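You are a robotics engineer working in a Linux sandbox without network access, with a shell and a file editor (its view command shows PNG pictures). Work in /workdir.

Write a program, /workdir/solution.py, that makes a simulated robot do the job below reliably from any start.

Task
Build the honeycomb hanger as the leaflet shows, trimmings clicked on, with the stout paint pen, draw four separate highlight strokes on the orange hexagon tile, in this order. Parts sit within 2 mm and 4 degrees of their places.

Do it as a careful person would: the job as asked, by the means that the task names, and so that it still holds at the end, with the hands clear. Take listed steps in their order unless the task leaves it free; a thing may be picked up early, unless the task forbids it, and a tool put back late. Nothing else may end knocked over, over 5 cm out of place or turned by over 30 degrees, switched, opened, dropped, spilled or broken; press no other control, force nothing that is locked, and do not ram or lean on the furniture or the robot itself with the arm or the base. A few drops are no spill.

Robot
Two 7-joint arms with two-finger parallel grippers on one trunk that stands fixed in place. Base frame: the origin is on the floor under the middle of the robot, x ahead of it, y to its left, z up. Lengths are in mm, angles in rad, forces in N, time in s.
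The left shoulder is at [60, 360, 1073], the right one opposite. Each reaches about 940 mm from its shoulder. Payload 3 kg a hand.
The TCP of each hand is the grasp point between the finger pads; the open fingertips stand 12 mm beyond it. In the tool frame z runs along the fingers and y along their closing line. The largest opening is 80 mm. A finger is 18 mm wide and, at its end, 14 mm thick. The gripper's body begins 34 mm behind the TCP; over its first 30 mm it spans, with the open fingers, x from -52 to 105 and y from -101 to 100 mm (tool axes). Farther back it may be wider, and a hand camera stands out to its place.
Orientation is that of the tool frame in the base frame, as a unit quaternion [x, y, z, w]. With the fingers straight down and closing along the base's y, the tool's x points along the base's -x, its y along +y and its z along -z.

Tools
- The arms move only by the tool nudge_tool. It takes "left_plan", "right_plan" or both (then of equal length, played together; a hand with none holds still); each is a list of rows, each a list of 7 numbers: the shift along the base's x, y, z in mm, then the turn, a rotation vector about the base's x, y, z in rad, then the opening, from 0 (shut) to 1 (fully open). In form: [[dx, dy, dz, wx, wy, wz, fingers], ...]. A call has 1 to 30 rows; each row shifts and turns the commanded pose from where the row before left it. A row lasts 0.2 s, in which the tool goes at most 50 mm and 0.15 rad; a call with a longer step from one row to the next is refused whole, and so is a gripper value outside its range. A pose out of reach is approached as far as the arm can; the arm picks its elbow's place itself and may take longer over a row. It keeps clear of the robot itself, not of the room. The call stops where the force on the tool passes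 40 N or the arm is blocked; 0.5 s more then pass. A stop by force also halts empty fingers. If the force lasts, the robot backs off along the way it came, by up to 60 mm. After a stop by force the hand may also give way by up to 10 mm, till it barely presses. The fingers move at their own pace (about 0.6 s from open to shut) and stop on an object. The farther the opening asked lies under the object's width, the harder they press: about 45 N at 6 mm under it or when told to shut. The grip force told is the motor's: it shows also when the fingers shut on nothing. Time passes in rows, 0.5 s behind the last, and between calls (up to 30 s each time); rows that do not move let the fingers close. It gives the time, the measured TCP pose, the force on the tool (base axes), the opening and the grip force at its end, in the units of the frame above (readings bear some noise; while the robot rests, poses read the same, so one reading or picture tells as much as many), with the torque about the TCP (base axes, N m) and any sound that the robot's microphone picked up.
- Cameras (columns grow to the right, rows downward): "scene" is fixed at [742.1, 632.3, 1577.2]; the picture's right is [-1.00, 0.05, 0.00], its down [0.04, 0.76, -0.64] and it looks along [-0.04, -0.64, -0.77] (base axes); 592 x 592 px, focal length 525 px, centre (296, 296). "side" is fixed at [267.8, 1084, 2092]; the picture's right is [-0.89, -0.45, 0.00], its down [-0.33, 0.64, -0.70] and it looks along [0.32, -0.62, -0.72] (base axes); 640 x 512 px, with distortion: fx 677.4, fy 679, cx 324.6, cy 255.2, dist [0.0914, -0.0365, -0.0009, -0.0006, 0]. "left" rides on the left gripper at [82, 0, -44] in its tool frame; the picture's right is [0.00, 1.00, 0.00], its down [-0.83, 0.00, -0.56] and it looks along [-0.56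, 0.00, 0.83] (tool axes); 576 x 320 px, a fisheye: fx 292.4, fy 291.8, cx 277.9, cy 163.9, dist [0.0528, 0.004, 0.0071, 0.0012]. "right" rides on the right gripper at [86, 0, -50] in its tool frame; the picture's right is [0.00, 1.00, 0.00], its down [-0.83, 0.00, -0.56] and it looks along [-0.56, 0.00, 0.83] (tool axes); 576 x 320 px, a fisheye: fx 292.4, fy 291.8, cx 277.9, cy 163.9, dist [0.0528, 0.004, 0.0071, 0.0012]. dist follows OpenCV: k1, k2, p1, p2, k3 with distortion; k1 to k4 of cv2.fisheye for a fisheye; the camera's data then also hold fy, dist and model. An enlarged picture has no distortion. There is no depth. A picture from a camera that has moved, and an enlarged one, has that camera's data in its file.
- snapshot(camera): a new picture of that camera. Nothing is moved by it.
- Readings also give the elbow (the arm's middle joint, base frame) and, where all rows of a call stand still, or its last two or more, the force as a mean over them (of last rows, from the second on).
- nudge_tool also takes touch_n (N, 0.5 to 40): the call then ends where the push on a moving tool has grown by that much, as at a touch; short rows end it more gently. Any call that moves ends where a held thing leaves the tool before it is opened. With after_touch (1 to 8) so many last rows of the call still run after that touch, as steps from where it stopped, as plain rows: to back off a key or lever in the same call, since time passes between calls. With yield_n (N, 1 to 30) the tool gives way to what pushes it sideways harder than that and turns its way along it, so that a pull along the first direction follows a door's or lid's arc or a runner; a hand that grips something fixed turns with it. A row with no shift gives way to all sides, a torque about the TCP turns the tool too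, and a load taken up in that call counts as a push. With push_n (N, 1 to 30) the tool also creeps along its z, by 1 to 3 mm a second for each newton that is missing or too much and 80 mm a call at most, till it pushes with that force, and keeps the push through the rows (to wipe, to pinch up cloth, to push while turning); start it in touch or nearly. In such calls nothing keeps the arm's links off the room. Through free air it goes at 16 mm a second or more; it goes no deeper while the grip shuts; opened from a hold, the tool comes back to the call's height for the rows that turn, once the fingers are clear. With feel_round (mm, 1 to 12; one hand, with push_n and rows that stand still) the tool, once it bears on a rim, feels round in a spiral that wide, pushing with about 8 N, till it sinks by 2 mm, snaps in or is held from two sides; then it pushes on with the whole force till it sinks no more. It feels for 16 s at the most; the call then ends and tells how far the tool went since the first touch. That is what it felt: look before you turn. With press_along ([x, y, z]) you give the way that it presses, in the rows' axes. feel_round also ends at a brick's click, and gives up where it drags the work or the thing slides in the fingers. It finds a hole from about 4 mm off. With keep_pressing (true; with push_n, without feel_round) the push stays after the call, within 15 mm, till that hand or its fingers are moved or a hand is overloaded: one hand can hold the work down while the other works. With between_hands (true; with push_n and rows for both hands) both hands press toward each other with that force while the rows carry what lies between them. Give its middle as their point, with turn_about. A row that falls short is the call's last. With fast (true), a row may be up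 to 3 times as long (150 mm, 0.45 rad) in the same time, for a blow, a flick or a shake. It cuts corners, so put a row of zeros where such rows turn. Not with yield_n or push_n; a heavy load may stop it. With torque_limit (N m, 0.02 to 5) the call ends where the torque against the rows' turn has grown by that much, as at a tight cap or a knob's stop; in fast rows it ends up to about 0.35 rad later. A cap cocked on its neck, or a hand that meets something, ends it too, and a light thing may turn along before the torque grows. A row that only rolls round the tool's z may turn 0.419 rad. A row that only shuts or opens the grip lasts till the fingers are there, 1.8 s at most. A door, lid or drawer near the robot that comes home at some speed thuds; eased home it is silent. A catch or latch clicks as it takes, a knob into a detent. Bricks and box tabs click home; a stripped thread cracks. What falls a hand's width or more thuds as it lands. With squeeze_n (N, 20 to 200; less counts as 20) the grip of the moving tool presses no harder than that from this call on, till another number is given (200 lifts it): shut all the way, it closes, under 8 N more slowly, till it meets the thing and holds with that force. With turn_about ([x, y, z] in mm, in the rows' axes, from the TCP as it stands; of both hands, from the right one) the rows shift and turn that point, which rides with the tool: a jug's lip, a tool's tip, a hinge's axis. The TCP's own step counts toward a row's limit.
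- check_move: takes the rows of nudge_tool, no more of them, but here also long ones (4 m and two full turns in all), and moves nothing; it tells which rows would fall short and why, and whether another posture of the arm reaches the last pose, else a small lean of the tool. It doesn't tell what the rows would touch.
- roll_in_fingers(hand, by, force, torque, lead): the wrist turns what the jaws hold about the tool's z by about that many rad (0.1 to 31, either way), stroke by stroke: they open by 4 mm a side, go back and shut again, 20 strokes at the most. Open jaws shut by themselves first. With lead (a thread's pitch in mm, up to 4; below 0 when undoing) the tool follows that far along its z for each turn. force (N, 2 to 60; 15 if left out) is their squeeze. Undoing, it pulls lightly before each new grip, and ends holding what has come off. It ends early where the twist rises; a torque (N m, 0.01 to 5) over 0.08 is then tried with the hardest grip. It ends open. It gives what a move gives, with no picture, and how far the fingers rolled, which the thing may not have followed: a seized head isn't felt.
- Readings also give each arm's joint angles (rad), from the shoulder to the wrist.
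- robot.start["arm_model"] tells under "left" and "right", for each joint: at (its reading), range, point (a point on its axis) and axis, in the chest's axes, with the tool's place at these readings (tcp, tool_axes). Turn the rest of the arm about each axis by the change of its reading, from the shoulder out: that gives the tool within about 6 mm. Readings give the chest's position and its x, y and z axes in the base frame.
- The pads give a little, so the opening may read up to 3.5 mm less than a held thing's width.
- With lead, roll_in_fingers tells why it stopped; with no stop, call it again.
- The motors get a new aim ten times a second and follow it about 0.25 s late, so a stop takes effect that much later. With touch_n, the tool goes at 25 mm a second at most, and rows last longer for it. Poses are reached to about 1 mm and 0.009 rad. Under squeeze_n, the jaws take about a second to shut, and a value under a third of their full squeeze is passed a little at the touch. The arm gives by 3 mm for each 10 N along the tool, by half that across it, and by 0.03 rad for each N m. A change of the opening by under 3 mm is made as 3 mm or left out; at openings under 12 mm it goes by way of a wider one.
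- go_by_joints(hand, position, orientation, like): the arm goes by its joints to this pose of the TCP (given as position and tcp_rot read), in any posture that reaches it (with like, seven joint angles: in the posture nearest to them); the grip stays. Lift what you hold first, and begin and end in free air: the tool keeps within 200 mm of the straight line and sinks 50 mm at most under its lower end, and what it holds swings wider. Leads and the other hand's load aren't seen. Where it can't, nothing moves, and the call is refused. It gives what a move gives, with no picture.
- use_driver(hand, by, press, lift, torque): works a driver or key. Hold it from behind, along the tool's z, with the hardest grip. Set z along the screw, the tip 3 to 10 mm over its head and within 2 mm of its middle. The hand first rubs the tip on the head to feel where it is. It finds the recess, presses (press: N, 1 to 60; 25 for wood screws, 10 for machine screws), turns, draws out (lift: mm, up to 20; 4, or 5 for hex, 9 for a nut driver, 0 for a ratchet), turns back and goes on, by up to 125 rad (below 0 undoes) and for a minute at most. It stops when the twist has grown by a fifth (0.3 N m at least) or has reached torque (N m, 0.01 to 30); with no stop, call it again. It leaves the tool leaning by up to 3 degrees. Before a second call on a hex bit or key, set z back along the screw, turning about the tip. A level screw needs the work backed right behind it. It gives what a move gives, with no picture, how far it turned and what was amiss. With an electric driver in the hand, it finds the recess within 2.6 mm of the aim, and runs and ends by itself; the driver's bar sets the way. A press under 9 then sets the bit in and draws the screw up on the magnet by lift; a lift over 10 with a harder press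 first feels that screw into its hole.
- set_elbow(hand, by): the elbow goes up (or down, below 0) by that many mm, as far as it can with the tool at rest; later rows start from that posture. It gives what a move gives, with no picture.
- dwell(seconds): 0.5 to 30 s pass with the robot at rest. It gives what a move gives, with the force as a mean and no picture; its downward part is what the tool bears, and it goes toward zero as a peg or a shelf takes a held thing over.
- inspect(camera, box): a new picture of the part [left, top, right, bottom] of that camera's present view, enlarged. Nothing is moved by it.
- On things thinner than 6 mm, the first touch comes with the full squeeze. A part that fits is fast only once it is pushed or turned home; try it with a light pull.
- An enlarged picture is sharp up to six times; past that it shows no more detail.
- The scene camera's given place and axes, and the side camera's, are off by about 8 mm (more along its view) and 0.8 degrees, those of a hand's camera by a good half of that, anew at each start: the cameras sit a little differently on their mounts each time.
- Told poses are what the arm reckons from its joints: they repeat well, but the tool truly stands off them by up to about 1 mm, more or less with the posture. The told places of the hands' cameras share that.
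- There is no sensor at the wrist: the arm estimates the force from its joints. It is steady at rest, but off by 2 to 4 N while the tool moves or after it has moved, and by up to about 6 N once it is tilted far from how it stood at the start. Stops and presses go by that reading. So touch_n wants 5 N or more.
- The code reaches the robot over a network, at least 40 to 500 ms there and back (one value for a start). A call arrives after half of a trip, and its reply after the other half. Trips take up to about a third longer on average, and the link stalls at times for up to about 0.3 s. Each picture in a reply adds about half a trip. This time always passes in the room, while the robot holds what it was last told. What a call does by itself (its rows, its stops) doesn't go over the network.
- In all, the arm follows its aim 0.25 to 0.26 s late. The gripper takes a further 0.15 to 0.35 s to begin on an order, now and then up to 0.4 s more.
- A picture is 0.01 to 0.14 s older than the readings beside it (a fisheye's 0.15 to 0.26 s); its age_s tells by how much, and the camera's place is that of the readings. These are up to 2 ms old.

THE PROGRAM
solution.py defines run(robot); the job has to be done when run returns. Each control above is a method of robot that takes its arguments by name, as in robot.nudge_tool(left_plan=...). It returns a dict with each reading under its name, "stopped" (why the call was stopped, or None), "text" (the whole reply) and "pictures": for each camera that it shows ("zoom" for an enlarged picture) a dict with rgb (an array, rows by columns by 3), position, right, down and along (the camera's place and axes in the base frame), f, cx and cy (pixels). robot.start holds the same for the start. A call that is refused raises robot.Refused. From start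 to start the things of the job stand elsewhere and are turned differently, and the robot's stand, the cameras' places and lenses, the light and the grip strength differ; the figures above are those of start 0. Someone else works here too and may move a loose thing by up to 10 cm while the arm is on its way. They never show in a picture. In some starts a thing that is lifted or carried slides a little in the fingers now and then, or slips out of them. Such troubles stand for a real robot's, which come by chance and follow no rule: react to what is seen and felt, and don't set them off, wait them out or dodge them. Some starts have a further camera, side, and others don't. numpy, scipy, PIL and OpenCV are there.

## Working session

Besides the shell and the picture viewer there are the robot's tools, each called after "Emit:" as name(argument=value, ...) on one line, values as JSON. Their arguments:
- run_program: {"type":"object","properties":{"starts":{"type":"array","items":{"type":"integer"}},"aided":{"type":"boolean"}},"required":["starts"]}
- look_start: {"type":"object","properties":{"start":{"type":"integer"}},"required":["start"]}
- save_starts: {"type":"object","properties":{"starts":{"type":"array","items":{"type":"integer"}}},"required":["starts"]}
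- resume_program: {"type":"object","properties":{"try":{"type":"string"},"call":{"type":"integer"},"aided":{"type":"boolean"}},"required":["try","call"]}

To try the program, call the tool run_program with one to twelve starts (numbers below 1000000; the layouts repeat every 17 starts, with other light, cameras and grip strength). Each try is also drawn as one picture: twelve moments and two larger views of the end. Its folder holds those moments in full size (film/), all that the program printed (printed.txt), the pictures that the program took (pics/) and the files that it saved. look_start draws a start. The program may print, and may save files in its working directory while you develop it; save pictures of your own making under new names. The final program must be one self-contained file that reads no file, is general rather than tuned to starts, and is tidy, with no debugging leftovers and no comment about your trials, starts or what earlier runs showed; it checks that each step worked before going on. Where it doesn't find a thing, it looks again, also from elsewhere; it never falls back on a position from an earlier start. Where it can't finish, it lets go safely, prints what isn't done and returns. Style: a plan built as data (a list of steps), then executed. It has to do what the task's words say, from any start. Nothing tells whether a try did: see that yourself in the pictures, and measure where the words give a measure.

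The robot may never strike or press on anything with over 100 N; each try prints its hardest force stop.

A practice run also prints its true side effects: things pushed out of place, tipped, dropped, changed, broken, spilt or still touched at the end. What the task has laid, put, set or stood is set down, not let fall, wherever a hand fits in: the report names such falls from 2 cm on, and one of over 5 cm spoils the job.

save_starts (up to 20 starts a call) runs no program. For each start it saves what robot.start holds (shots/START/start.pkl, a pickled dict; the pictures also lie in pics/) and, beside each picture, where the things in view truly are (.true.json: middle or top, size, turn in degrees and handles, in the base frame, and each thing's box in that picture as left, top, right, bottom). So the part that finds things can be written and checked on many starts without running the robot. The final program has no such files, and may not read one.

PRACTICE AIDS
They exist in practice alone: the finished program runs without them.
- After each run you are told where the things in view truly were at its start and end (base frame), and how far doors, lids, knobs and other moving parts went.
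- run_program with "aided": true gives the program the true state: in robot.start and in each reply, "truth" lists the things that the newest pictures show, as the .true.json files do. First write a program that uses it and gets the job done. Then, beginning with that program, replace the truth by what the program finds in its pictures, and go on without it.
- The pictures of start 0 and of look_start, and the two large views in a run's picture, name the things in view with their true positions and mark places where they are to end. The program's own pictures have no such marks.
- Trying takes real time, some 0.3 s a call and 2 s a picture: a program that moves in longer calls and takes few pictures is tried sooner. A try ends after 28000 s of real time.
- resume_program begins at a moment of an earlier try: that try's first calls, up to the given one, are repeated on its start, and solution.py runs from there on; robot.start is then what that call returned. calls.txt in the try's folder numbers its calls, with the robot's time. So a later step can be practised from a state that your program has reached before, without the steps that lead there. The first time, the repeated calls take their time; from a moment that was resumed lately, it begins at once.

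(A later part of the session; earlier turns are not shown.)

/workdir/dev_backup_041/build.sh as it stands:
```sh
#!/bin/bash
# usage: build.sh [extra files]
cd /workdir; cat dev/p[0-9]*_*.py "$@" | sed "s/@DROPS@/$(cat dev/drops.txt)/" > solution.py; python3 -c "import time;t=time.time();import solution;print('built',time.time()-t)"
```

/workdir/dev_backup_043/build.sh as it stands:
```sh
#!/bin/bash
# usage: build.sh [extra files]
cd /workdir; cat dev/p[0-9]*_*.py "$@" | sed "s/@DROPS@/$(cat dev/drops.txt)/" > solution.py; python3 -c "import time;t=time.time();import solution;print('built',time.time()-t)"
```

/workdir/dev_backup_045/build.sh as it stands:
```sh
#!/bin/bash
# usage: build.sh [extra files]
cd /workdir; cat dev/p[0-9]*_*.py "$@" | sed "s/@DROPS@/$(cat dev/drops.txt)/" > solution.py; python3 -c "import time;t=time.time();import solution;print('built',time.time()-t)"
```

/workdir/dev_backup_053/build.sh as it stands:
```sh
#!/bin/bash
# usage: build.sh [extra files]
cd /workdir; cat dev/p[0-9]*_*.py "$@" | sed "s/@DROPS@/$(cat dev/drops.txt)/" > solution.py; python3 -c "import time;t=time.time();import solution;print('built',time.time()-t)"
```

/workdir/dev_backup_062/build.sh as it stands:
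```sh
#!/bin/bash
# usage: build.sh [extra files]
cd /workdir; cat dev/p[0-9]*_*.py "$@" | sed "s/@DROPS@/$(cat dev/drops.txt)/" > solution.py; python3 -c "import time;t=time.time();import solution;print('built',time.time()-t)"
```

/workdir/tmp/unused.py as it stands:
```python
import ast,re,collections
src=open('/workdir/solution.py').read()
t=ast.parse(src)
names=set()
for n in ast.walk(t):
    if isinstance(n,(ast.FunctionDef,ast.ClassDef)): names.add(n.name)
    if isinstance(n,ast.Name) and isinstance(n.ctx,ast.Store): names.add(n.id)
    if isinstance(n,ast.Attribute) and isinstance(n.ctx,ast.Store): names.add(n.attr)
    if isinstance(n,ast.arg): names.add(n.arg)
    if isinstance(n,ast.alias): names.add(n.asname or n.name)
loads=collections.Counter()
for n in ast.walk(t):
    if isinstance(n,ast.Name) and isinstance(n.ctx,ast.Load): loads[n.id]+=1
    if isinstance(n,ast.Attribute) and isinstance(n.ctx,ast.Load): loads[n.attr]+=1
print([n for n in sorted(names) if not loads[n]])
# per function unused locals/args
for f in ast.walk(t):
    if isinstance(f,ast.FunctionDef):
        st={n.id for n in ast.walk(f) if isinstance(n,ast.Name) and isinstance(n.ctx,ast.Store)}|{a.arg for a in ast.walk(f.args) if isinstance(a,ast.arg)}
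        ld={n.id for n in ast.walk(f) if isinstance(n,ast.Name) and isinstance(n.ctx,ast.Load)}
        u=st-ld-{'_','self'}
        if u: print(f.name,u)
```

View /workdir/tmp/a.png

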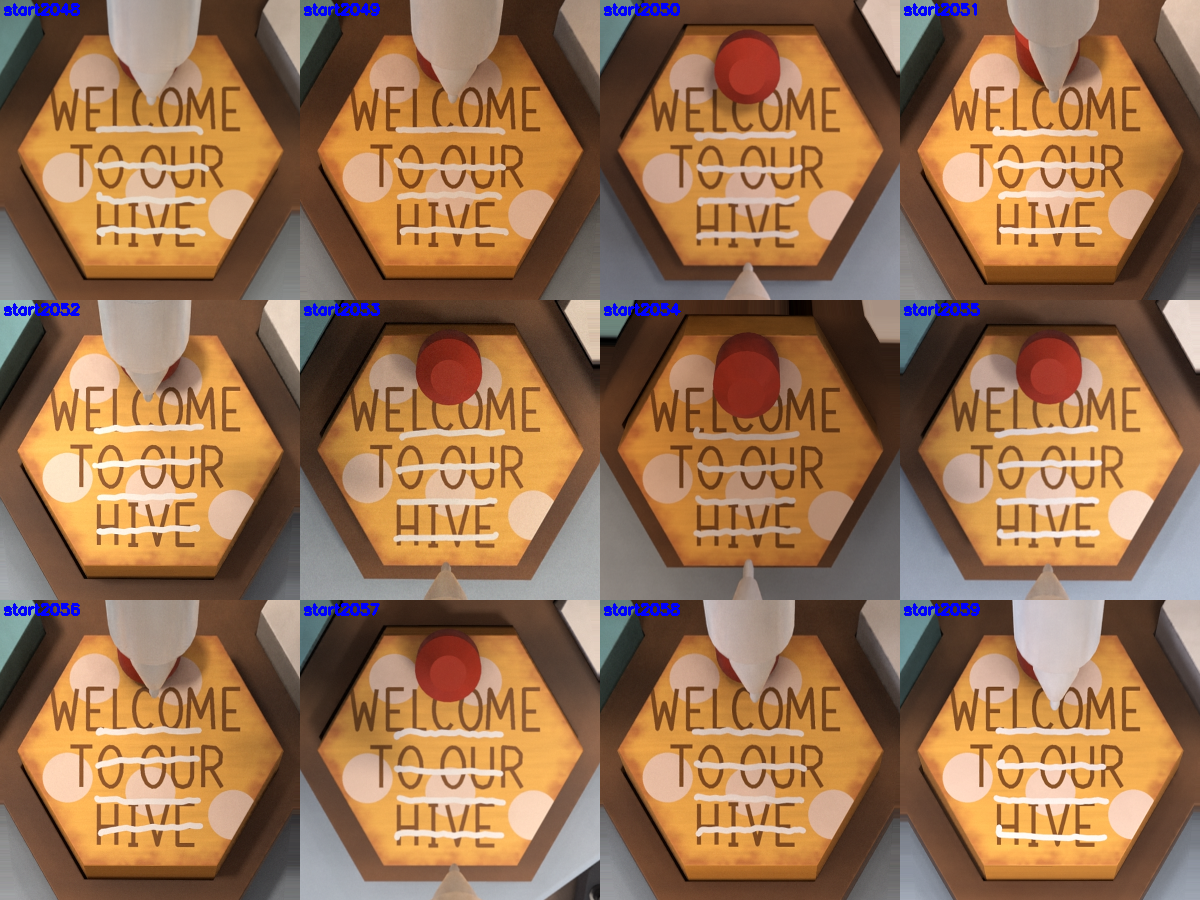

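```bash
cd /workdir && cat dev/p2_things.py
```

```text
# --------------------------------------------------------------------------- the kit

TILE_RADIUS, TILE_HEIGHT, TILE_WIDTH = 31.9, 14.0, 55.3
HANGING_HOLE = (0.0, 22.0)
CELLS = {"orange": (0.0, -34.0), "teal": (-58.9, 0.0), "white": (58.9, 0.0), "top": (0.0, 34.0)}
POCKETS = ("orange", "white", "teal")
LOBE_RADIUS, POCKET_RADIUS = 42.0, 32.5
FLOOR, RIM, DECK, PEG_TOP = 6.0, 11.0, 20.0, 26.0
BORE = 2.1                              # the radius of the hole under a trimming
PEGS = {"bead": (0.0, -12.0), "sunflower": CELLS["white"], "bee": CELLS["teal"], "bow": (0.0, 44.0)}
SEATS = {**{name: pose(*CELLS[name], FLOOR) for name in POCKETS},
         **{name: pose(*peg, DECK) for name, peg in PEGS.items()}}
FINGERTIP, FINGER_WIDTH, FULL_GAP = 12.0, 18.0, 80.0
TILT_RANGE = (-44 * DEG, 20 * DEG)      # beyond it the hand's body or its camera would meet the table
LEAFLET_LEAN = 0.6                      # how far the leaflet leans back for each mm of its height
PEN_LENGTH, PEN_RADIUS, PEN_FOOT, STAND_HEIGHT = 125.0, 7.9, 9.0, 46.0


def hexagon(radius, z, centre=(0, 0)):
    return ring(radius, z, centre, corners=6)


def hexagon_discs(radius, top, centre=(0, 0)):
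    """Discs (x, y, radius, top) that fill a hexagon."""
    corners = hexagon(radius * 0.7, 0, centre)[:6, :2]
    return [(*centre, radius * 0.866, top)] + [(*c, radius * 0.26, top) for c in corners]


@functools.lru_cache
def frame_shape(mounted=frozenset()):
    """The frame with these parts on it."""
    lines, hiders = [ring(9, DECK + 0.35, PEGS["bow"])], []
    bodies = [lathe([(1.95, RIM), (1.95, PEG_TOP - 2.2), (1.2, PEG_TOP - 1)], centre=peg, corners=16)
              for name, peg in PEGS.items() if name not in mounted]
    bodies.append(lathe([(9, RIM), (9, DECK + 0.35)], centre=PEGS["bow"]))
    for name, centre in CELLS.items():
        hiders.append(lathe([(LOBE_RADIUS, 0.5), (LOBE_RADIUS, RIM)], centre=centre, corners=6))
        for z in (0.5, RIM):
            corners = hexagon(LOBE_RADIUS, z, centre)
            for side in np.stack([corners[:-1], corners[1:]], 1):
                if np.sum(norm(np.array(list(CELLS.values())) - side.mean(0)[:2]) < LOBE_RADIUS) == 1:
                    lines.append(side * 0.88 + side[::-1] * 0.12)
        if name in mounted:
            bodies.append(lathe([(TILE_RADIUS, RIM + 0.3), (TILE_RADIUS, DECK)], centre=centre, corners=6))
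        elif name in POCKETS:
            lines.append(hexagon(POCKET_RADIUS, RIM, centre))
    return Shape(bodies, lines, hiders, step=2.0)


def tile_shape(hole):
    body = lathe([(TILE_RADIUS, 1.0), (TILE_RADIUS, TILE_HEIGHT)], corners=6)
    return Shape([body], [hexagon(TILE_RADIUS, TILE_HEIGHT)] + 3 * [ring(2.55, TILE_HEIGHT, hole)], step=1.3)


def bead_shape():
    lines = [ring(7.5, 10), ring(4, 14), ring(BORE, 0)]
    return Shape([lathe([(6, 0), (7.5, 2), (7.5, 10), (4, 14)])], lines, step=0.5)


def sunflower_shape():
    radius = np.tile([14.2, 15.7, 16.9, 18, 18.9, 18, 16.9, 15.7], 11)[:81]
    angle = (np.arange(81) / 8 - 0.5) * np.pi / 5
    petals = np.c_[radius * np.cos(angle), radius * np.sin(angle), np.full(81, 3.3)]
    underside = [petals * [1, 1, 0], ring(7.45, 0), ring(BORE, 0)]
    return Shape([lathe([(7.45, 3.3), (7.45, 12.6), (5.4, 15)])], [petals] + underside,
                 [lathe([(19.6, 0), (19.6, 3.1)], corners=16)], step=0.8)


def bee_shape():
    length, width, waist, dome = 15.9, 8.35, 9.1, 4.8
    back = [(length * np.cos(a), waist + dome * np.sin(a)) for a in np.linspace(0, 1.45, 6)]
    arc = np.linspace(0, np.pi, 13)
    lines = 2 * [ring(BORE, 0)]
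    for x in (-11.5, -7.4, -3.85, 3.85, 7.15, 10.5):
        size = np.sqrt(1 - (x / length) ** 2)
        lines.append(np.c_[np.full(15, x), np.r_[1, np.cos(arc), -1] * width * size,
                           np.r_[0.5, waist + dome * size * np.sin(arc), 0.5]])
        lines.append(box([x], [-0.9 * width * size, 0.9 * width * size], [0]))
    wing = apply(pose(-1, 4.8, 0, -0.49), lathe([(7.5, 13.3), (7.5, 14.6)], narrow=0.48, corners=24))
    return Shape([lathe([(length, 0)] + back, narrow=width / length), wing, wing * [1, -1, 1]], lines, step=0.8)


@functools.lru_cache
def bow_shape(narrow=1.0):
    """The bow is soft: a grip across its knot narrows it."""
    x = np.array([9, 13.7, 17.6, 20.9, 25.5, 27.8, 29, 28.2, 25.9])
    z = np.array([10.3, 12.85, 14.5, 14.6, 13.9, 12, 8.5, 5, 2.4])
    half = np.array([7.6, 9.1, 9.95, 10.55, 11.35, 11.8, 12, 11.8, 11.5])
    hems = [np.c_[x, y, z] for y in (half, -half)]
    stripes = [np.c_[x, y + 0 * x, z][4 * (abs(y) > 9):] for y in (-10, -5, 0, 5, 10)]
    checks = [box([x], ys, [z]) for x, z in ((17.6, 14.5), (25.96, 13.5), (28.85, 7.85))
              for ys in ((-9.5, -5.3), (0.3, 4.7))]
    tail = np.c_[[3.5, 16.15, 18.9, 26.75, 15.9], [-10, -35, -27.1, -27.5, -14], np.full(5, 3.8)]
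    loop = np.vstack(hems + [box([6], [-3, 3], [7, 9]), box([20], [-10, 10], [1.2])])
    both = [np.array([side, narrow, 1]) for side in (1, -1)]
    lines = [line * side for line in hems + stripes + checks + [tail] for side in both]
    knot = lathe([(8.05, 2), (8.05, 12.4), (5.1, 16.6)], narrow=narrow)
    return Shape([knot], lines + [ring(5.1, 16.6, narrow=narrow)], [loop * side for side in both], step=0.9)


def pen_shape():
    nib = lathe([(0.5, 0), (1, 0.6), (1, 4.5)], corners=12)
    holder = lathe([(1.5, 4.4), (4.7, 14.3), (4.7, 22.5)])
    neck = lathe([(6.5, 22), (PEN_RADIUS, 23.4), (PEN_RADIUS, 49.2)])
    label = lathe([(7.5, 49), (7.5, 112.2)])
    cap = lathe([(PEN_RADIUS, 112), (PEN_RADIUS, PEN_LENGTH - 1), (7, PEN_LENGTH)])
    rims = [ring(7.7, 49.2), ring(PEN_RADIUS, 112), ring(7, PEN_LENGTH)]
    return Shape([nib, holder, neck, label, cap], rims, step=1.2)


def stand_shape():
    corner = [(24 + 6 * np.cos(a), 24 + 6 * np.sin(a), 0) for a in np.linspace(0, np.pi / 2, 5)]
    rim = np.vstack([apply(pose(yaw=k * np.pi / 2), corner) for k in range(4)] + [corner[:1]])
    top = rim + [0, 0, STAND_HEIGHT]
    return Shape([np.vstack([rim, top])], [top, ring(8.9, STAND_HEIGHT)], step=2.0)


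class Grip(NamedTuple):
    """A way to hold a thing, in its own axes.

    tips: the height of the fingertips.  rough: whether the grip may tip the thing.
    bite: how far the fingertips reach below the place that they pinch.
    """

    heading: float
    width: float
    tips: float
    x: float = 0.0
    y: float = 0.0
    tilt: float = 0.0
    rough: bool = False
    bite: float = 5.0

    def across(self, T):
        """The line along which the fingers close on the thing at this pose."""
        return T[:3, :2] @ unit(self.heading + 90 * DEG)

    def stance(self, T):
        """The hand's stance for this grip on the thing at this pose."""
        x, y, _ = self.across(T)
        above = FINGERTIP * np.cos(self.tilt) + FINGER_WIDTH / 2 * abs(np.sin(self.tilt)) - self.bite
        return np.r_[apply(T, [self.x, self.y, self.tips + self.bite]) + [0, 0, above], np.arctan2(-x, y), self.tilt]

    def pitch(self, T):
        """The tilt at which the fingers would point along the thing's own axis."""
        return np.arctan2(-T[:2, 2] @ unit(self.stance(T)[3]), T[2, 2])

    def landing(self, T, goal):
        """The stance that brings the thing from its pose to the goal, as far as the hand can tilt over the table."""
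        tilt = self.tilt + wrap(self.pitch(goal) - self.pitch(T))
        tilt = np.clip(tilt, min(TILT_RANGE[0], self.tilt), max(TILT_RANGE[1], self.tilt))
        return self._replace(tilt=tilt).stance(goal)

    def rights(self, T, goal):
        """Whether that landing leaves the thing nearly in the goal's attitude, or tips it as far as a hand can."""
        tipped = self.landing(T, goal)[4] - self.tilt
        return abs(wrap(self.pitch(goal) - self.pitch(T) - tipped)) < 28 * DEG or abs(tipped) > 60 * DEG

    def gap(self):
        """How wide the fingers open for it."""
        return min(self.width + 13, FULL_GAP)


def grips(step, width, tips, **more):
    """The same grip from all sides, in steps of that many degrees."""
    return [Grip(heading * DEG, width, tips, **more) for heading in range(0, 360, step)]


def attitudes(leans, step):
    """Turns that tip a thing by each of these angles, towards all sides in steps of that angle."""
    return [pose(yaw=side) @ twist([0, 0, 0, lean * DEG, 0, 0]) for lean in leans
            for side in np.linspace(0, 2 * np.pi, max(1, round(360 * np.sin(lean * DEG) / step)), endpoint=False)]


class Kind:
    """A thing of the kit.

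    discs: (x, y, radius, top) of upright cylinders that it fills, which reach down by depth at the most.
    period: the turn after which it looks the same (0 if round); alike: the turn after which it nearly does.
    tumbles: the attitudes that it may fall into.
    grips serve to mount it, handles to shift it on the table, and pinches to pick it up after a fall.
    """

    def __init__(self, title, shape, discs, period, grips=(), handles=(), pinches=(), tumbles=(), depth=np.inf,
                 alike=360):
        self.title, self.shape, self.period, self.tumbles = title, shape, period * DEG, tumbles
        self.look_alikes = [pose(yaw=turn * DEG) for turn in range(alike, period, alike)]
        self.grips, self.handles, self.pinches = grips, handles or grips, pinches or handles or grips
        discs = np.array(discs, float)
        self.radii, self.heads = discs[:, 2], discs[:, [0, 1, 3]]
        self.feet = np.c_[discs[:, :2], np.maximum(discs[:, 3] - depth, 0)]
        self.radius, self.height = max(norm(discs[:, :2]) + self.radii), discs[:, 3].max()
        self.hull = np.vstack([ring(r, z, (x, y), corners=6) for x, y, r, top in discs for z in (0, top)])

    def discs(self, T):
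        """Upright cylinders (x, y, lowest z, radius, highest z) that hold it at this pose."""
        feet, heads = apply(T, self.feet), apply(T, self.heads)
        slant = self.radii * np.sin(lean_of(T))
        return np.c_[(feet + heads)[:, :2] / 2, np.minimum(feet, heads)[:, 2] - slant,
                     self.radii + norm((heads - feet)[:, :2]) / 2, np.maximum(feet, heads)[:, 2] + slant]

    def middle(self, T):
        return apply(T, [0, 0, self.height / 2])

    def lowest(self, T):
        return apply(T, self.shape.points)[:, 2].min()


def tile_kind(colour, hole, period):
    def pinches(offsets, heights):
        return [Grip(heading, TILE_WIDTH, tips, *aside * unit(heading), rough=True)
                for heading in np.arange(0, 360, 60) * DEG for aside in offsets for tips in heights]

    return Kind(colour + " tile", tile_shape(hole), hexagon_discs(TILE_RADIUS, TILE_HEIGHT), period,
                grips(60, TILE_WIDTH, 7.2), grips(60, TILE_WIDTH, 2.5) + pinches([12], [2.5]),
                pinches((0, -9, 9), (2.0, 5.0, 8.0)), attitudes(range(0, 51, 10), 10), alike=60)


def bow_loops(tips):
    return [Grip((end + skew) * DEG, 24 + abs(skew) / 2, tips, x, rough=True)
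            for end in (0, 180) for skew in (-20, 0, 20) for x in (-19, 19)]


def frame_handles(filled):
    """The outer walls of the empty pockets, and the tiles in the others."""
    handles = []
    for name in POCKETS:
        if name in filled:
            handles += grips(60, TILE_WIDTH, RIM + 2, x=CELLS[name][0], y=CELLS[name][1])
            continue
        for out in np.arange(30, 360, 60) * DEG:
            x, y = CELLS[name] + 0.433 * (LOBE_RADIUS + POCKET_RADIUS) * unit(out)
            if np.sum(norm(np.array(list(CELLS.values())) - (x, y)) < LOBE_RADIUS) == 1:
                handles += [Grip(out + side * 90 * DEG, 8.2, FLOOR + 1.8, x, y) for side in (1, -1)]
    return handles


FRAME_DISCS = (sum((hexagon_discs(LOBE_RADIUS, RIM, centre) for centre in CELLS.values()), [])
               + [(*peg, 3, PEG_TOP) for peg in PEGS.values()] + [(*PEGS["bow"], 9, DECK), (0, 88, 22, 9)])
BOW_DISCS = [(0, 0, 8, 16)] + [(side * x, y, radius, top) for side in (1, -1) for x, y, radius, top in
                               [(18, 0, 11, 15), (24, 7, 6, 15), (24, -7, 6, 15), (10, -17, 7, 4), (18, -27, 9, 4)]]
# The fingertips stay above the bow's tails, except at the ends of its loops, which are low.
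BOW_ENDS = [Grip(turn * DEG, 63, 2.0 if abs(turn % 180 - 90) < 20 else 5.8, rough=True) for turn in range(0, 360, 18)]
BOW_HANDLES = grips(180, 16, 5.8) + BOW_ENDS + bow_loops(5.8)
BEE_TIPS = 4.3                          # keeps its thin wings off the middle of the pads, where they can catch
BEE_ENDS = [grip._replace(width=norm(unit(grip.heading) * (19, 32))) for grip in grips(18, 0, BEE_TIPS, rough=True)]
STAND_DISCS = [(x, y, 15, STAND_HEIGHT) for x in (-17, 0, 17) for y in (-17, 0, 17)]
PEN_TIPS = 92.0
PEN_DISCS = [(0, 0, PEN_RADIUS + 3, top) for top in np.arange(1, 11) * PEN_LENGTH / 10]
PEN_PINCHES = [Grip(side * 90 * DEG, 2 * PEN_RADIUS, PEN_TIPS + 10 * k, bite=PEN_RADIUS)
               for side in (1, -1) for k in range(-7, 3)]
PEN_LYING = pose(z=PEN_RADIUS) @ twist([0, 0, 0, 90 * DEG, 0, 0]) @ pose(z=-PEN_LENGTH / 2)
ANY_WAY_UP = attitudes(range(0, 181, 18), 18)

KINDS = {
    "frame": Kind("frame", frame_shape(), FRAME_DISCS, 360),
    "orange": tile_kind("orange", HANGING_HOLE, 360),
    "white": tile_kind("white", (0, 0), 60),
    "teal": tile_kind("teal", (0, 0), 60),
    "bead": Kind("red bead", bead_shape(), [(0, 0, 7.5, 14)], 0, grips(20, 15, 2.5),
                 pinches=grips(15, 15, 2.5, rough=True), tumbles=ANY_WAY_UP),
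    "sunflower": Kind("sunflower", sunflower_shape(), [(0, 0, 19, 3.3), (0, 0, 7.5, 15)], 36, grips(18, 15, 4.8),
                      pinches=grips(18, 15, 4.8) + grips(18, 37, -3.0, rough=True), tumbles=ANY_WAY_UP),
    "bee": Kind("bee", bee_shape(), [(0, 0, 9.5, 15), (-8, 0, 8, 14), (8, 0, 8, 14)], 360, grips(180, 17, BEE_TIPS),
                grips(180, 17, BEE_TIPS) + BEE_ENDS, tumbles=ANY_WAY_UP, alike=180),
    "bow": Kind("bow", bow_shape(), BOW_DISCS, 360, grips(180, 16, 5.8), BOW_HANDLES, BOW_HANDLES + bow_loops(10.3),
                attitudes(range(0, 61, 12), 12), alike=180),
    "stand": Kind("pen stand", stand_shape(), STAND_DISCS, 90, grips(20, 2 * PEN_RADIUS, PEN_FOOT + PEN_TIPS),
                  pinches=grips(90, 60, 28)),
    "pen": Kind("pen", pen_shape(), PEN_DISCS, 0, grips(20, 2 * PEN_RADIUS, PEN_TIPS), pinches=PEN_PINCHES,
                tumbles=attitudes(range(50, 131, 8), 4), depth=PEN_LENGTH / 10),
}
```

```bash
cd /workdir && cat dev/p4_hand.py; cat runs/064_start2055/printed.txt | tail -40
```

```text
# --------------------------------------------------------------------------- the hands

FINGERS_DOWN = np.diag([-1.0, 1, -1, 1])
MOST_ROWS = 30
USUAL_POSTURE = [0.0, 0.1, 0.0, 1.95, 0.0, 1.1, 0.0]    # joint angles with the elbow up and the fingers down


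def tool_pose(stance):
    """A stance is (x, y, z, heading, tilt): the hand's camera faces along the heading, the fingers
    close across it, and a positive tilt points them that way."""
    return pose(*stance[:4]) @ twist([0, 0, 0, 0, -stance[4], 0]) @ FINGERS_DOWN


def stance_of(T):
    heading = np.arctan2(-T[0, 1], T[1, 1])
    return np.r_[T[:3, 3], heading, np.arctan2(T[:2, 2] @ unit(heading), -T[2, 2])]


def raised(stance, by):
    return stance + [0, 0, by, 0, 0]


def at_height(stance, z):
    return np.r_[stance[:2], z, stance[3:]]


def between(stances, step, turn):
    """The way through these stances in steps of that length and turn at the most."""
    for start, goal in zip(stances, stances[1:]):
        count = int(max(norm(goal[:3] - start[:3]) / step, norm(goal[3:] - start[3:]) / turn)) + 1
        yield from start + np.outer(np.arange(1, count + 1) / count, goal - start)


def finger_shape(gap):
    """What the hand hides from its own camera."""
    pad = box([-9.5, 9.5], [gap / 2 - 1, gap / 2 + 14], [-10, 12])
    root = np.vstack([box([-10, 10], [gap / 2 + 3, gap / 2 + 16], [-8]),
                      box([-12, 12], [gap / 2, gap / 2 + 28], [-36])])
    body = box([-32, 32], [-101, 101], [-34, -100])
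    return Shape(hiders=[part * [1, side, 1] for part in (pad, root) for side in (1, -1)] + [body])


def pad_edges(gap):
    """The edges of the dark finger pads that the hand's camera sees."""
    edges = np.array([[(7.1, 2, 10.8), (7.1, 9, 10.8)], [(8.6, 9.5, 9.8), (8.8, 9.5, -4.5)],
                      [(9, 8.1, -6), (-7, 8.1, -6)], [(-8.2, 7, -5.9), (-8.2, 2, -5.9)]]) + [0, gap / 2, 0]
    return np.vstack([edges, edges * [1, -1, 1]])


@functools.lru_cache
def hand_balls(gap):
    """Balls (x, y, z, radius) that fill the hand with some room to spare, in the tool's axes."""
    finger = np.vstack([box([-9, 0, 9], [0, 7, 14], [FINGERTIP]), box([-9, 9], [17], [-6]),
                        box([-12, 12], [28], [-33])]) + [0, gap / 2, 0]
    underside = np.vstack([box([-22, 0, 22], np.linspace(-91, 91, 10), [-47]), box([-42], [-20, 0, 20], [-47]),
                           box([45, 70, 95], [-14, 14], [-47])])
    sized = [(finger, 0), (finger * [1, -1, 1], 0), (underside, 16), (box([0], [-66, 66], [-80]), 42),
             (box([0, 80], [0], [-85]), 42), (box([0], [0], [-130, -180, -230]), 62)]
    return np.vstack([np.c_[points, np.full(len(points), radius)] for points, radius in sized])


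def camera_pose(picture):
    T = np.eye(4)
    T[:3, :3] = Rotation.from_matrix(np.c_[picture["right"], picture["down"], picture["along"]]).as_matrix()
    T[:3, 3] = picture["position"]
    return T


class Hand:
    """One arm with its gripper and camera.  It keeps track of the pose that it was last told."""

    def __init__(self, robot, side):
        self.robot, self.side = robot, side
        self.sign = 1 if side == "left" else -1
        start = robot.start
        first_joint = start["arm_model"][side]["point"][0]
        self.shoulder = np.add(start["chest position"], first_joint @ np.array(start["chest axes"]))
        self.clicks = 0
        self.read(start)
        self.rebase()
        self.opening = min(1.0, self.gap / FULL_GAP + 0.01)
        self.lens = start["pictures"][side]
        self.mount = inv(self.tool) @ camera_pose(self.lens)
        self.correction, self.calibrated = np.eye(4), False
        self.settled = True

    def read(self, reply):
        self.tool = np.eye(4)
        self.tool[:3, :3] = Rotation.from_quat(reply[self.side + "_tcp_rot"]).as_matrix()
        self.tool[:3, 3] = reply[self.side + "_position"]
        self.gap = reply[self.side + "_finger_gap"]
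        self.joints = np.array(reply[self.side + "_joint angles"])
        self.stopped, self.time = reply["stopped"], reply["t"]
        self.clicks += any(sound in str(reply.get("heard")) for sound in ("snap", "click"))

    def rebase(self):
        """Takes the measured pose for the one that was told."""
        self.aim, self.stance = self.tool, self.wound(stance_of(self.tool))

    def slipped(self):
        """Whether the last call ended because the load left the fingers."""
        return "left the tool" in str(self.stopped)

    # ----- reach

    def bearing(self, point):
        return np.arctan2(point[1] - self.shoulder[1], point[0] - self.shoulder[0])

    def wrist_turn(self, stance):
        """How far the last joint stands from the middle of its range."""
        return wrap(stance[3] - self.bearing(stance) + self.sign * 45 * DEG)

    def wound(self, stance):
        """The same stance, its heading counted the way the wrist can turn."""
        return np.r_[stance[:3], self.bearing(stance) - self.sign * 45 * DEG + self.wrist_turn(stance), stance[4]]

    def wrist(self, stance):
        """Where the forearm ends."""
        axis = np.r_[np.sin(stance[4]) * unit(stance[3]), -np.cos(stance[4])]
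        knuckle = stance[:3] - 207 * axis
        inward = np.cross(axis, np.cross(self.shoulder - knuckle, axis))
        return knuckle + 88 * inward / norm(inward)

    def strain(self, stance):
        """How near a stance comes to the straight arm or to the end of the wrist's turn, which are at 1."""
        return max((norm(self.wrist(stance) - self.shoulder) - 519) / 200, abs(self.wrist_turn(stance)) / (158 * DEG))

    def twisted(self):
        """Whether the shoulder or the wrist has swung round into a posture in which the arm reaches less."""
        return abs(self.joints[[0, 2, 4]]).max() > 100 * DEG

    def balls(self, stance, gap):
        """The hand and the forearm as (x, y, lowest z, radius)."""
        balls, wrist = hand_balls(gap), self.wrist(stance)
        forearm = wrist + np.outer(np.linspace(0, 0.35, 6), self.shoulder - wrist)
        balls = np.vstack([np.c_[apply(tool_pose(stance), balls[:, :3]), balls[:, 3]], np.c_[forearm, np.full(6, 65)]])
        balls[:, 2] -= balls[:, 3]
        return balls

    # ----- moving

    def play(self, rows, **how):
        self.read(self.robot.nudge_tool(**{self.side + "_plan": rows}, **how))

    def move(self, *stances, gap=None, step=40.0, rest=0, **how):
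        """Goes through the stances.  Tells whether it got to the last one without a stop."""
        way = [self.stance, *map(self.wound, stances)]
        if gap is not None:
            self.opening = float(np.clip(gap / FULL_GAP, 0, 1))
        poses = [self.aim] + [tool_pose(stance) for stance in between(way, step, 0.13)]
        rows = [[*(T[:3, 3] - last[:3, 3]), *Rotation.from_matrix((T @ inv(last))[:3, :3]).as_rotvec(), self.opening]
                for last, T in zip(poses, poses[1:] + rest * poses[-1:])]
        for k in range(0, len(rows), MOST_ROWS):
            self.play(np.array(rows[k:k + MOST_ROWS]).tolist(), **how)
            if self.stopped:
                break
        self.settled = rest >= 3 and not self.stopped
        self.stance, self.aim = way[-1], poses[-1]
        miss = inv(self.aim) @ self.tool
        on_course = norm(miss[:3, 3]) < 3 and np.trace(miss) > 4 - 0.025 ** 2
        if self.stopped or "touch_n" not in how and (rest or not on_course):
            self.rebase()
        return on_course and not self.stopped

    def swing(self, stance):
        """Goes to a stance by the joints, into the usual posture.  Tells whether the arm could."""
        orientation = Rotation.from_matrix(tool_pose(stance)[:3, :3]).as_quat().tolist()
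        try:
            self.read(self.robot.go_by_joints(hand=self.side, position=stance[:3].tolist(), orientation=orientation,
                                              like=USUAL_POSTURE))
        except self.robot.Refused:
            return False
        self.rebase()
        self.settled = False
        return not self.stopped

    def rest(self, rows=3):
        self.play(rows * [[0, 0, 0, 0, 0, 0, self.opening]])
        self.settled = True
        if self.stopped:
            self.rebase()

    def settle_grip(self):
        """Waits till the fingers have stopped moving."""
        for _ in range(6):
            before = self.gap
            self.rest()
            if abs(self.gap - before) < 0.25:
                break

    def grip(self, gap):
        """Opens or shuts the fingers.  A stop by force halts them, so they are told again then."""
        self.opening = float(np.clip(gap / FULL_GAP, 0, 1))
        for _ in range(3):
            self.rest(5)
            if not self.stopped or self.slipped():
                return

    # ----- looking

    def camera(self):
        return self.tool @ self.mount @ self.correction

    def fisheye_pixels(self, points):
        q = apply(inv(self.camera()), points)
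        angle = np.arctan2(norm(q[:, :2]), q[:, 2])
        bent = angle * (1 + sum(k * angle ** (2 * n + 2) for n, k in enumerate(self.lens["dist"])))
        centre = [self.lens["cx"], self.lens["cy"]]
        return centre + self.lens["f"] * q[:, :2] * (bent / (norm(q[:, :2]) + 1e-9))[:, None]

    def look(self, points=None):
        """A picture that just holds these points, or a wide one."""
        if not self.settled:
            self.rest()
        size = np.array(self.lens["rgb"].shape[1::-1])
        middle, half = size / 2, np.array([200.0, 160.0])
        if points is not None:
            at = self.fisheye_pixels(np.asarray(points))
            middle = np.clip((at.min(0) + at.max(0)) / 2, 20, size - 20)
            half = np.clip(abs(at - middle).max(), 40, 200) * np.ones(2)
            half[1] = min(half[1], middle[1], size[1] - middle[1])
        corners = np.r_[np.maximum(middle - half, 0), np.minimum(middle + half, size)]
        picture = self.robot.inspect(camera=self.side, box=[int(c) for c in corners])["pictures"]["zoom"]
        return View(picture, self.tool, self.camera(), [(finger_shape(self.gap), self.tool)])
@272 put the pen back: the right hand lost its hold
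@273 the pen fell
@279 put the pen back: the fallen pen could not be picked up
@283 put the pen back: the fallen pen could not be picked up
@287 put the pen back: the fallen pen could not be picked up
@298 put the pen back: the fallen pen could not be picked up
@309 put the pen back: the fallen pen could not be picked up
@310 not done: put the pen back; put the pen stand back
```

```bash
cd /workdir && grep -n -A30 'the pen fell' runs/064_start2055/debug.txt | cut -c1-230 | head -60; ls runs/064_start2055; ls tmp | tr '\n' ' '; cat tmp/plan1.py
```

```text
283:the pen fell
284-#274 t453 grip<clear_hands<attempt r 5r  -> [ 795.2 -205.4  911. ] [62.4 -0.5] gap 28.9 0 F [1.7 1.7 0.2]  
285-#275 t454 travel<overlook<search r 1r  -> [ 795.4 -205.4  914.4] [62.4 -0.5] gap 28.9 0 F [ 1.4  1.2 -0.5]  
286-#276 t457 travel<overlook<search r 12r  -> [ 620.  -150.3 1089.5] [-0.1 -0.1] gap 79.9 0 F [ 0.4  2.8 -0.8]  
287-#278 L101 sight_stowed_pen<pick_out_stray<search r pen q0.09 n0 [ 767.2 -296.4  750. ] yaw-10.6 lean1.5 d8.8  0.1s
288-#279 L102 FALLEN pick_out_stray<search<attempt r pen at [ 941. -219.  740.] mid [ 946.6 -198.   748.1] yaw3 lean89 true None 6.1s
289-put the pen back: the fallen pen could not be picked up
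290-#280 t476 travel<overlook<search r 10r  -> [ 619.9 -430.5 1089.8] [-0.  -0.1] gap 79.9 0 F [-0.7  1.6 -0.5]  
291-#282 L104 sight_stowed_pen<pick_out_stray<search r pen q0.14 n0 [ 766.7 -306.9  750.3] yaw-10.6 lean1.5 d11.7  0.1s
292-#283 L105 FALLEN pick_out_stray<search<attempt r pen at [ 954. -178.  740.] mid [ 947.2 -197.6  748.1] yaw3 lean89 true None 5.9s
293-put the pen back: the fallen pen could not be picked up
294-#284 t493 travel<overlook<search r 8r  -> [ 719.8 -259.6 1089.6] [-0.1  0.2] gap 79.9 0 F [-0.3  2.3 -0.3]  
295-#286 L107 sight_stowed_pen<pick_out_stray<search r pen q0.17 n0 [ 770.2 -297.8  750.2] yaw-10.6 lean1.0 d5.6  0.1s
296-#287 L108 FALLEN pick_out_stray<search<attempt r pen at [ 955. -228.  740.] mid [ 947.1 -197.2  748. ] yaw2 lean89 true None 5.6s
297-put the pen back: the fallen pen could not be picked up
298-#288 t511 travel<overlook<search r 8r  -> [ 560.6 -290.3 1089.7] [-0.  -0.1] gap 79.9 0 F [ 0.5  0.9 -0.6]  
299-#290 L110 sight_stowed_pen<pick_out_stray<search r pen q0.08 n0 [ 768.3 -300.5  749.9] yaw-10.6 lean0.0 d7.3  0.1s
300-#291 L111 FALLEN pick_out_stray<search<attempt r pen at [ 955. -192.  740.] False true None 7.7s
301-#292 L112 FALLEN pick_out_stray<search<attempt r pen at [ 952. -240.  740.] False true None 7.5s
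302-#293 L113 FALLEN pick_out_stray<search<attempt r pen at [ 959. -144.  740.] False true None 7.1s
303-#294 t538 park<travel<overlook r 8r  -> [ 450.4 -400.1 1049.4] [0.1 0.1] gap 79.9 0 F [-0.5  3.  -0.8]  
304-#295 t540 travel<overlook<search l 10r  -> [ 620.3  149.6 1089.5] [-0.1 -0.2] gap 79.9 0 F [-0.7  1.7  0.7]  
305-#297 L115 sight_stowed_pen<pick_out_stray<search l pen q0.04 n0 [ 777.  -293.3  749.9] yaw-10.6 lean1.0 d6.1  0.1s
306-#298 L116 FALLEN pick_out_stray<search<attempt l pen at [ 955. -193.  740.] mid [ 948.7 -193.7  748.5] yaw3 lean89 true None 7.2s
307-put the pen back: the fallen pen could not be picked up
308-#299 t562 park<travel<overlook l 10r  -> [ 449.2  400.1 1049.5] [-0.1  0. ] gap 79.9 0 F [0.4 1.9 0.2]  
309-#300 t564 travel<overlook<search r 8r  -> [ 560.1 -290.  1089.7] [0.1 0. ] gap 79.9 0 F [ 0.5  0.  -0.7]  
310-#302 L118 sight_stowed_pen<pick_out_stray<search r pen q0.07 n0 [ 767.8 -299.7  750.1] yaw-10.6 lean0.5 d7.8  0.1s
311-#303 L119 FALLEN pick_out_stray<search<attempt r pen at [ 956. -191.  740.] False true None 7.2s
312-#304 L120 FALLEN pick_out_stray<search<attempt r pen at [ 951. -239.  740.] False true None 7.6s
313-#305 L121 FALLEN pick_out_stray<search<attempt r pen at [ 959. -143.  740.] False true None 7.5s
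calls.txt
debug.txt
film
film.png
log.pkl
pics
printed.txt
solution.py
tape.pkl
a.png b.png b1.py b2.py b3.py b4.py b5.py b6.py b7.py bee.py bench0.pkl bench1.pkl bench10.pkl bench11.pkl bench12.pkl bench13.pkl bench14.pkl bench15.pkl bench16.pkl bench2.pkl bench3.pkl bench4.pkl bench5.pkl bench6.pkl bench7.pkl bench8.pkl bench9.pkl bow.pkl bowp.npy bowviews.pkl c2.py c22.py cal1.pkl cal2.pkl cal2.py charts.pkl chk.py clicks.py col.pkl common.py d1.py d2.py e1.py e2.py e3.py e4.py e5.py e6.py e60.py e61.py e62.py e7.py e8.py ed.py ends.py f1.py f2.py f3.py fc.pkl fing.py fing2.py fing3.py fitframe.py g1.py g2.py g3.py geo.py gfit.py insp.py joints.py jv.py layouts.pkl leaf.py m0.txt m1.txt m4a.txt m4b.txt m_a.txt m_b.txt mc.py mc1.py mc2.py mc3.py mc4.py mont.py o0.txt o1.txt ow.py p2.py parts0.py parts1.py parts2.py parts3.py parts4.py parts5.py parts6.py parts7.py pendrop.sh penfalls.py pic.py plan1.py plan2.py plan3.py plan_after.txt plan_before.txt pn.py posture.py postures.pkl reach.py replay.py s0.txt s1.py s1.txt s2.py same.py seg.py seg.sh seg2.py slid.py someone.py spot.py spot2.py stages0.pkl stages1.pkl stages10.pkl stages11.pkl stages12.pkl stages13.pkl stages14.pkl stages15.pkl stages16.pkl stages2.pkl stages3.pkl stages4.pkl stages5.pkl stages6.pkl stages7.pkl stages8.pkl stages9.pkl stale.py state_028_start17_227.pkl state_028_start26_382.pkl state_038_start5_295.pkl state_038_start8_342.pkl state_051_start3005_310.pkl synth.py synth1.py t0.txt t1.txt tidy1.py tw.py tw2.py tw3.py unused.py v1.py v2.py v3.py x1.pkl x2.pkl x_pd.py yawmiss.py zooms.py from common import *
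import time
class R: pass
def hands():
    r=R(); r.start=pickle.load(open('/workdir/shots/0/start.pkl','rb')); return [Hand(r,s) for s in('left','right')]
def bench_for(s):
    f=f'/workdir/tmp/bench{s%17}.pkl'; b=Bench(740)
    if os.path.exists(f): b.outline,b.sides,b.leaflet=pickle.load(open(f,'rb'))
    else:
        b.lay_out([Chart(mkview(e),740) for e in load(SURV[s%17][1])]); pickle.dump((b.outline,b.sides,b.leaflet),open(f,'wb'))
    for k,T in truth(s).items(): b.at[k]=T
    return b
def show(m,b):
    A=b.at[m.name]; return '%s[%s h%d t%d%s lift%d] (%d,%d)->(%d,%d) turn %d'%(m.name,m.hold.hand.side[0],wrap(m.hold.stance[3])/DEG,m.hold.grip.tilt/DEG,' ROUGH'*m.hold.grip.rough,m.lift,*A[:2,3],*m.goal[:2,3],wrap(yaw_of(m.goal)-yaw_of(A))/DEG)
def simulate(b,H,say=print):
    P=Planner(H,b); n=0
    for _ in range(8):
        m=P.frame_move()
        if m is None: break
        say('   ',show(m,b)); b.put(m.name,m.goal); n+=1
        if m.name=='frame': break
    for k in ('orange','white','teal','bead','sunflower','bee','bow'):
        for _ in range(6):
            pair=P.mounting(k)
            if pair: break
            m=P.way_for(k)
            if m is None: raise Trouble('stuck at '+k)
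            say('   ',show(m,b)); b.put(m.name,m.goal); n+=1
        else: raise Trouble('loop at '+k)
        a,c=pair; load_=(k,inv(tool_pose(a.stance))@b.at[k]); lift=42
        b.forget(k); rt=P.route(a.hand,a.stance,raised(c.stance,lift-SEATS[k][2,3]),a.stance[2]+np.array(LIFTS),a.grip.width,load_)
        if rt[0][2]>a.stance[2]+50: say('      carry',k,'high',int(rt[0][2]-a.stance[2]))
        b.put(k,b.seat(k)); b.mounted=b.mounted|{k}
    assert P.drawing()
    return n
if __name__=='__main__':
    H=hands()
    for s in range(17):
        b=bench_for(s); t=time.time()
        near=-b.outline[np.argmin(b.outline[:,0])][2]*-1
        print(s,'near %d'%near,'sides',np.round(b.sides),'leaflet',b.leaflet[0][:2,3].round(),round(yaw_of(b.leaflet[0])/DEG),round(b.leaflet[1]))
        try: simulate(b,H)
        except Trouble as e: print('   FAIL',e)
        print('    %.1fs'%(time.time()-t))
```

```bash
cd /workdir && dev/build.sh && python3 tmp/unused.py; (cd tmp && timeout 500 python3 plan1.py | grep -c FAIL); grep -n -i -E "debug|dbg|start [0-9]|trial|TEST|@DROPS|open\(|pickle|truth" solution.py; wc -l solution.py; head -40 solution.py
```

```text
built 0.5427899360656738
['_', 'run']
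0
1310:        """The shortest push that gives the hands more ways to take a thing, or None."""
2215 solution.py
"""Builds the honeycomb hanger and draws four highlight strokes on its orange tile.

Lengths are in mm, angles in rad.  A pose is a 4 x 4 matrix in the base frame.
"""
import copy
import functools
import itertools
import operator
from typing import Callable, NamedTuple

import cv2
import numpy as np
from scipy import ndimage
from scipy.spatial import ConvexHull
from scipy.spatial.distance import cdist
from scipy.spatial.transform import Rotation

DEG = np.pi / 180


class Trouble(Exception):
    """A step did not work out; the text says why."""


# --------------------------------------------------------------------------- poses

def pose(x=0.0, y=0.0, z=0.0, yaw=0.0):
    c, s = np.cos(yaw), np.sin(yaw)
    return np.array([[c, -s, 0, x], [s, c, 0, y], [0, 0, 1, z], [0, 0, 0, 1.0]])


def twist(six):
    """The pose with this shift and rotation vector."""
    T = np.eye(4)
    T[:3, :3] = cv2.Rodrigues(np.asarray(six[3:6], float))[0]
    T[:3, 3] = six[:3]
    return T


def inv(T):
```

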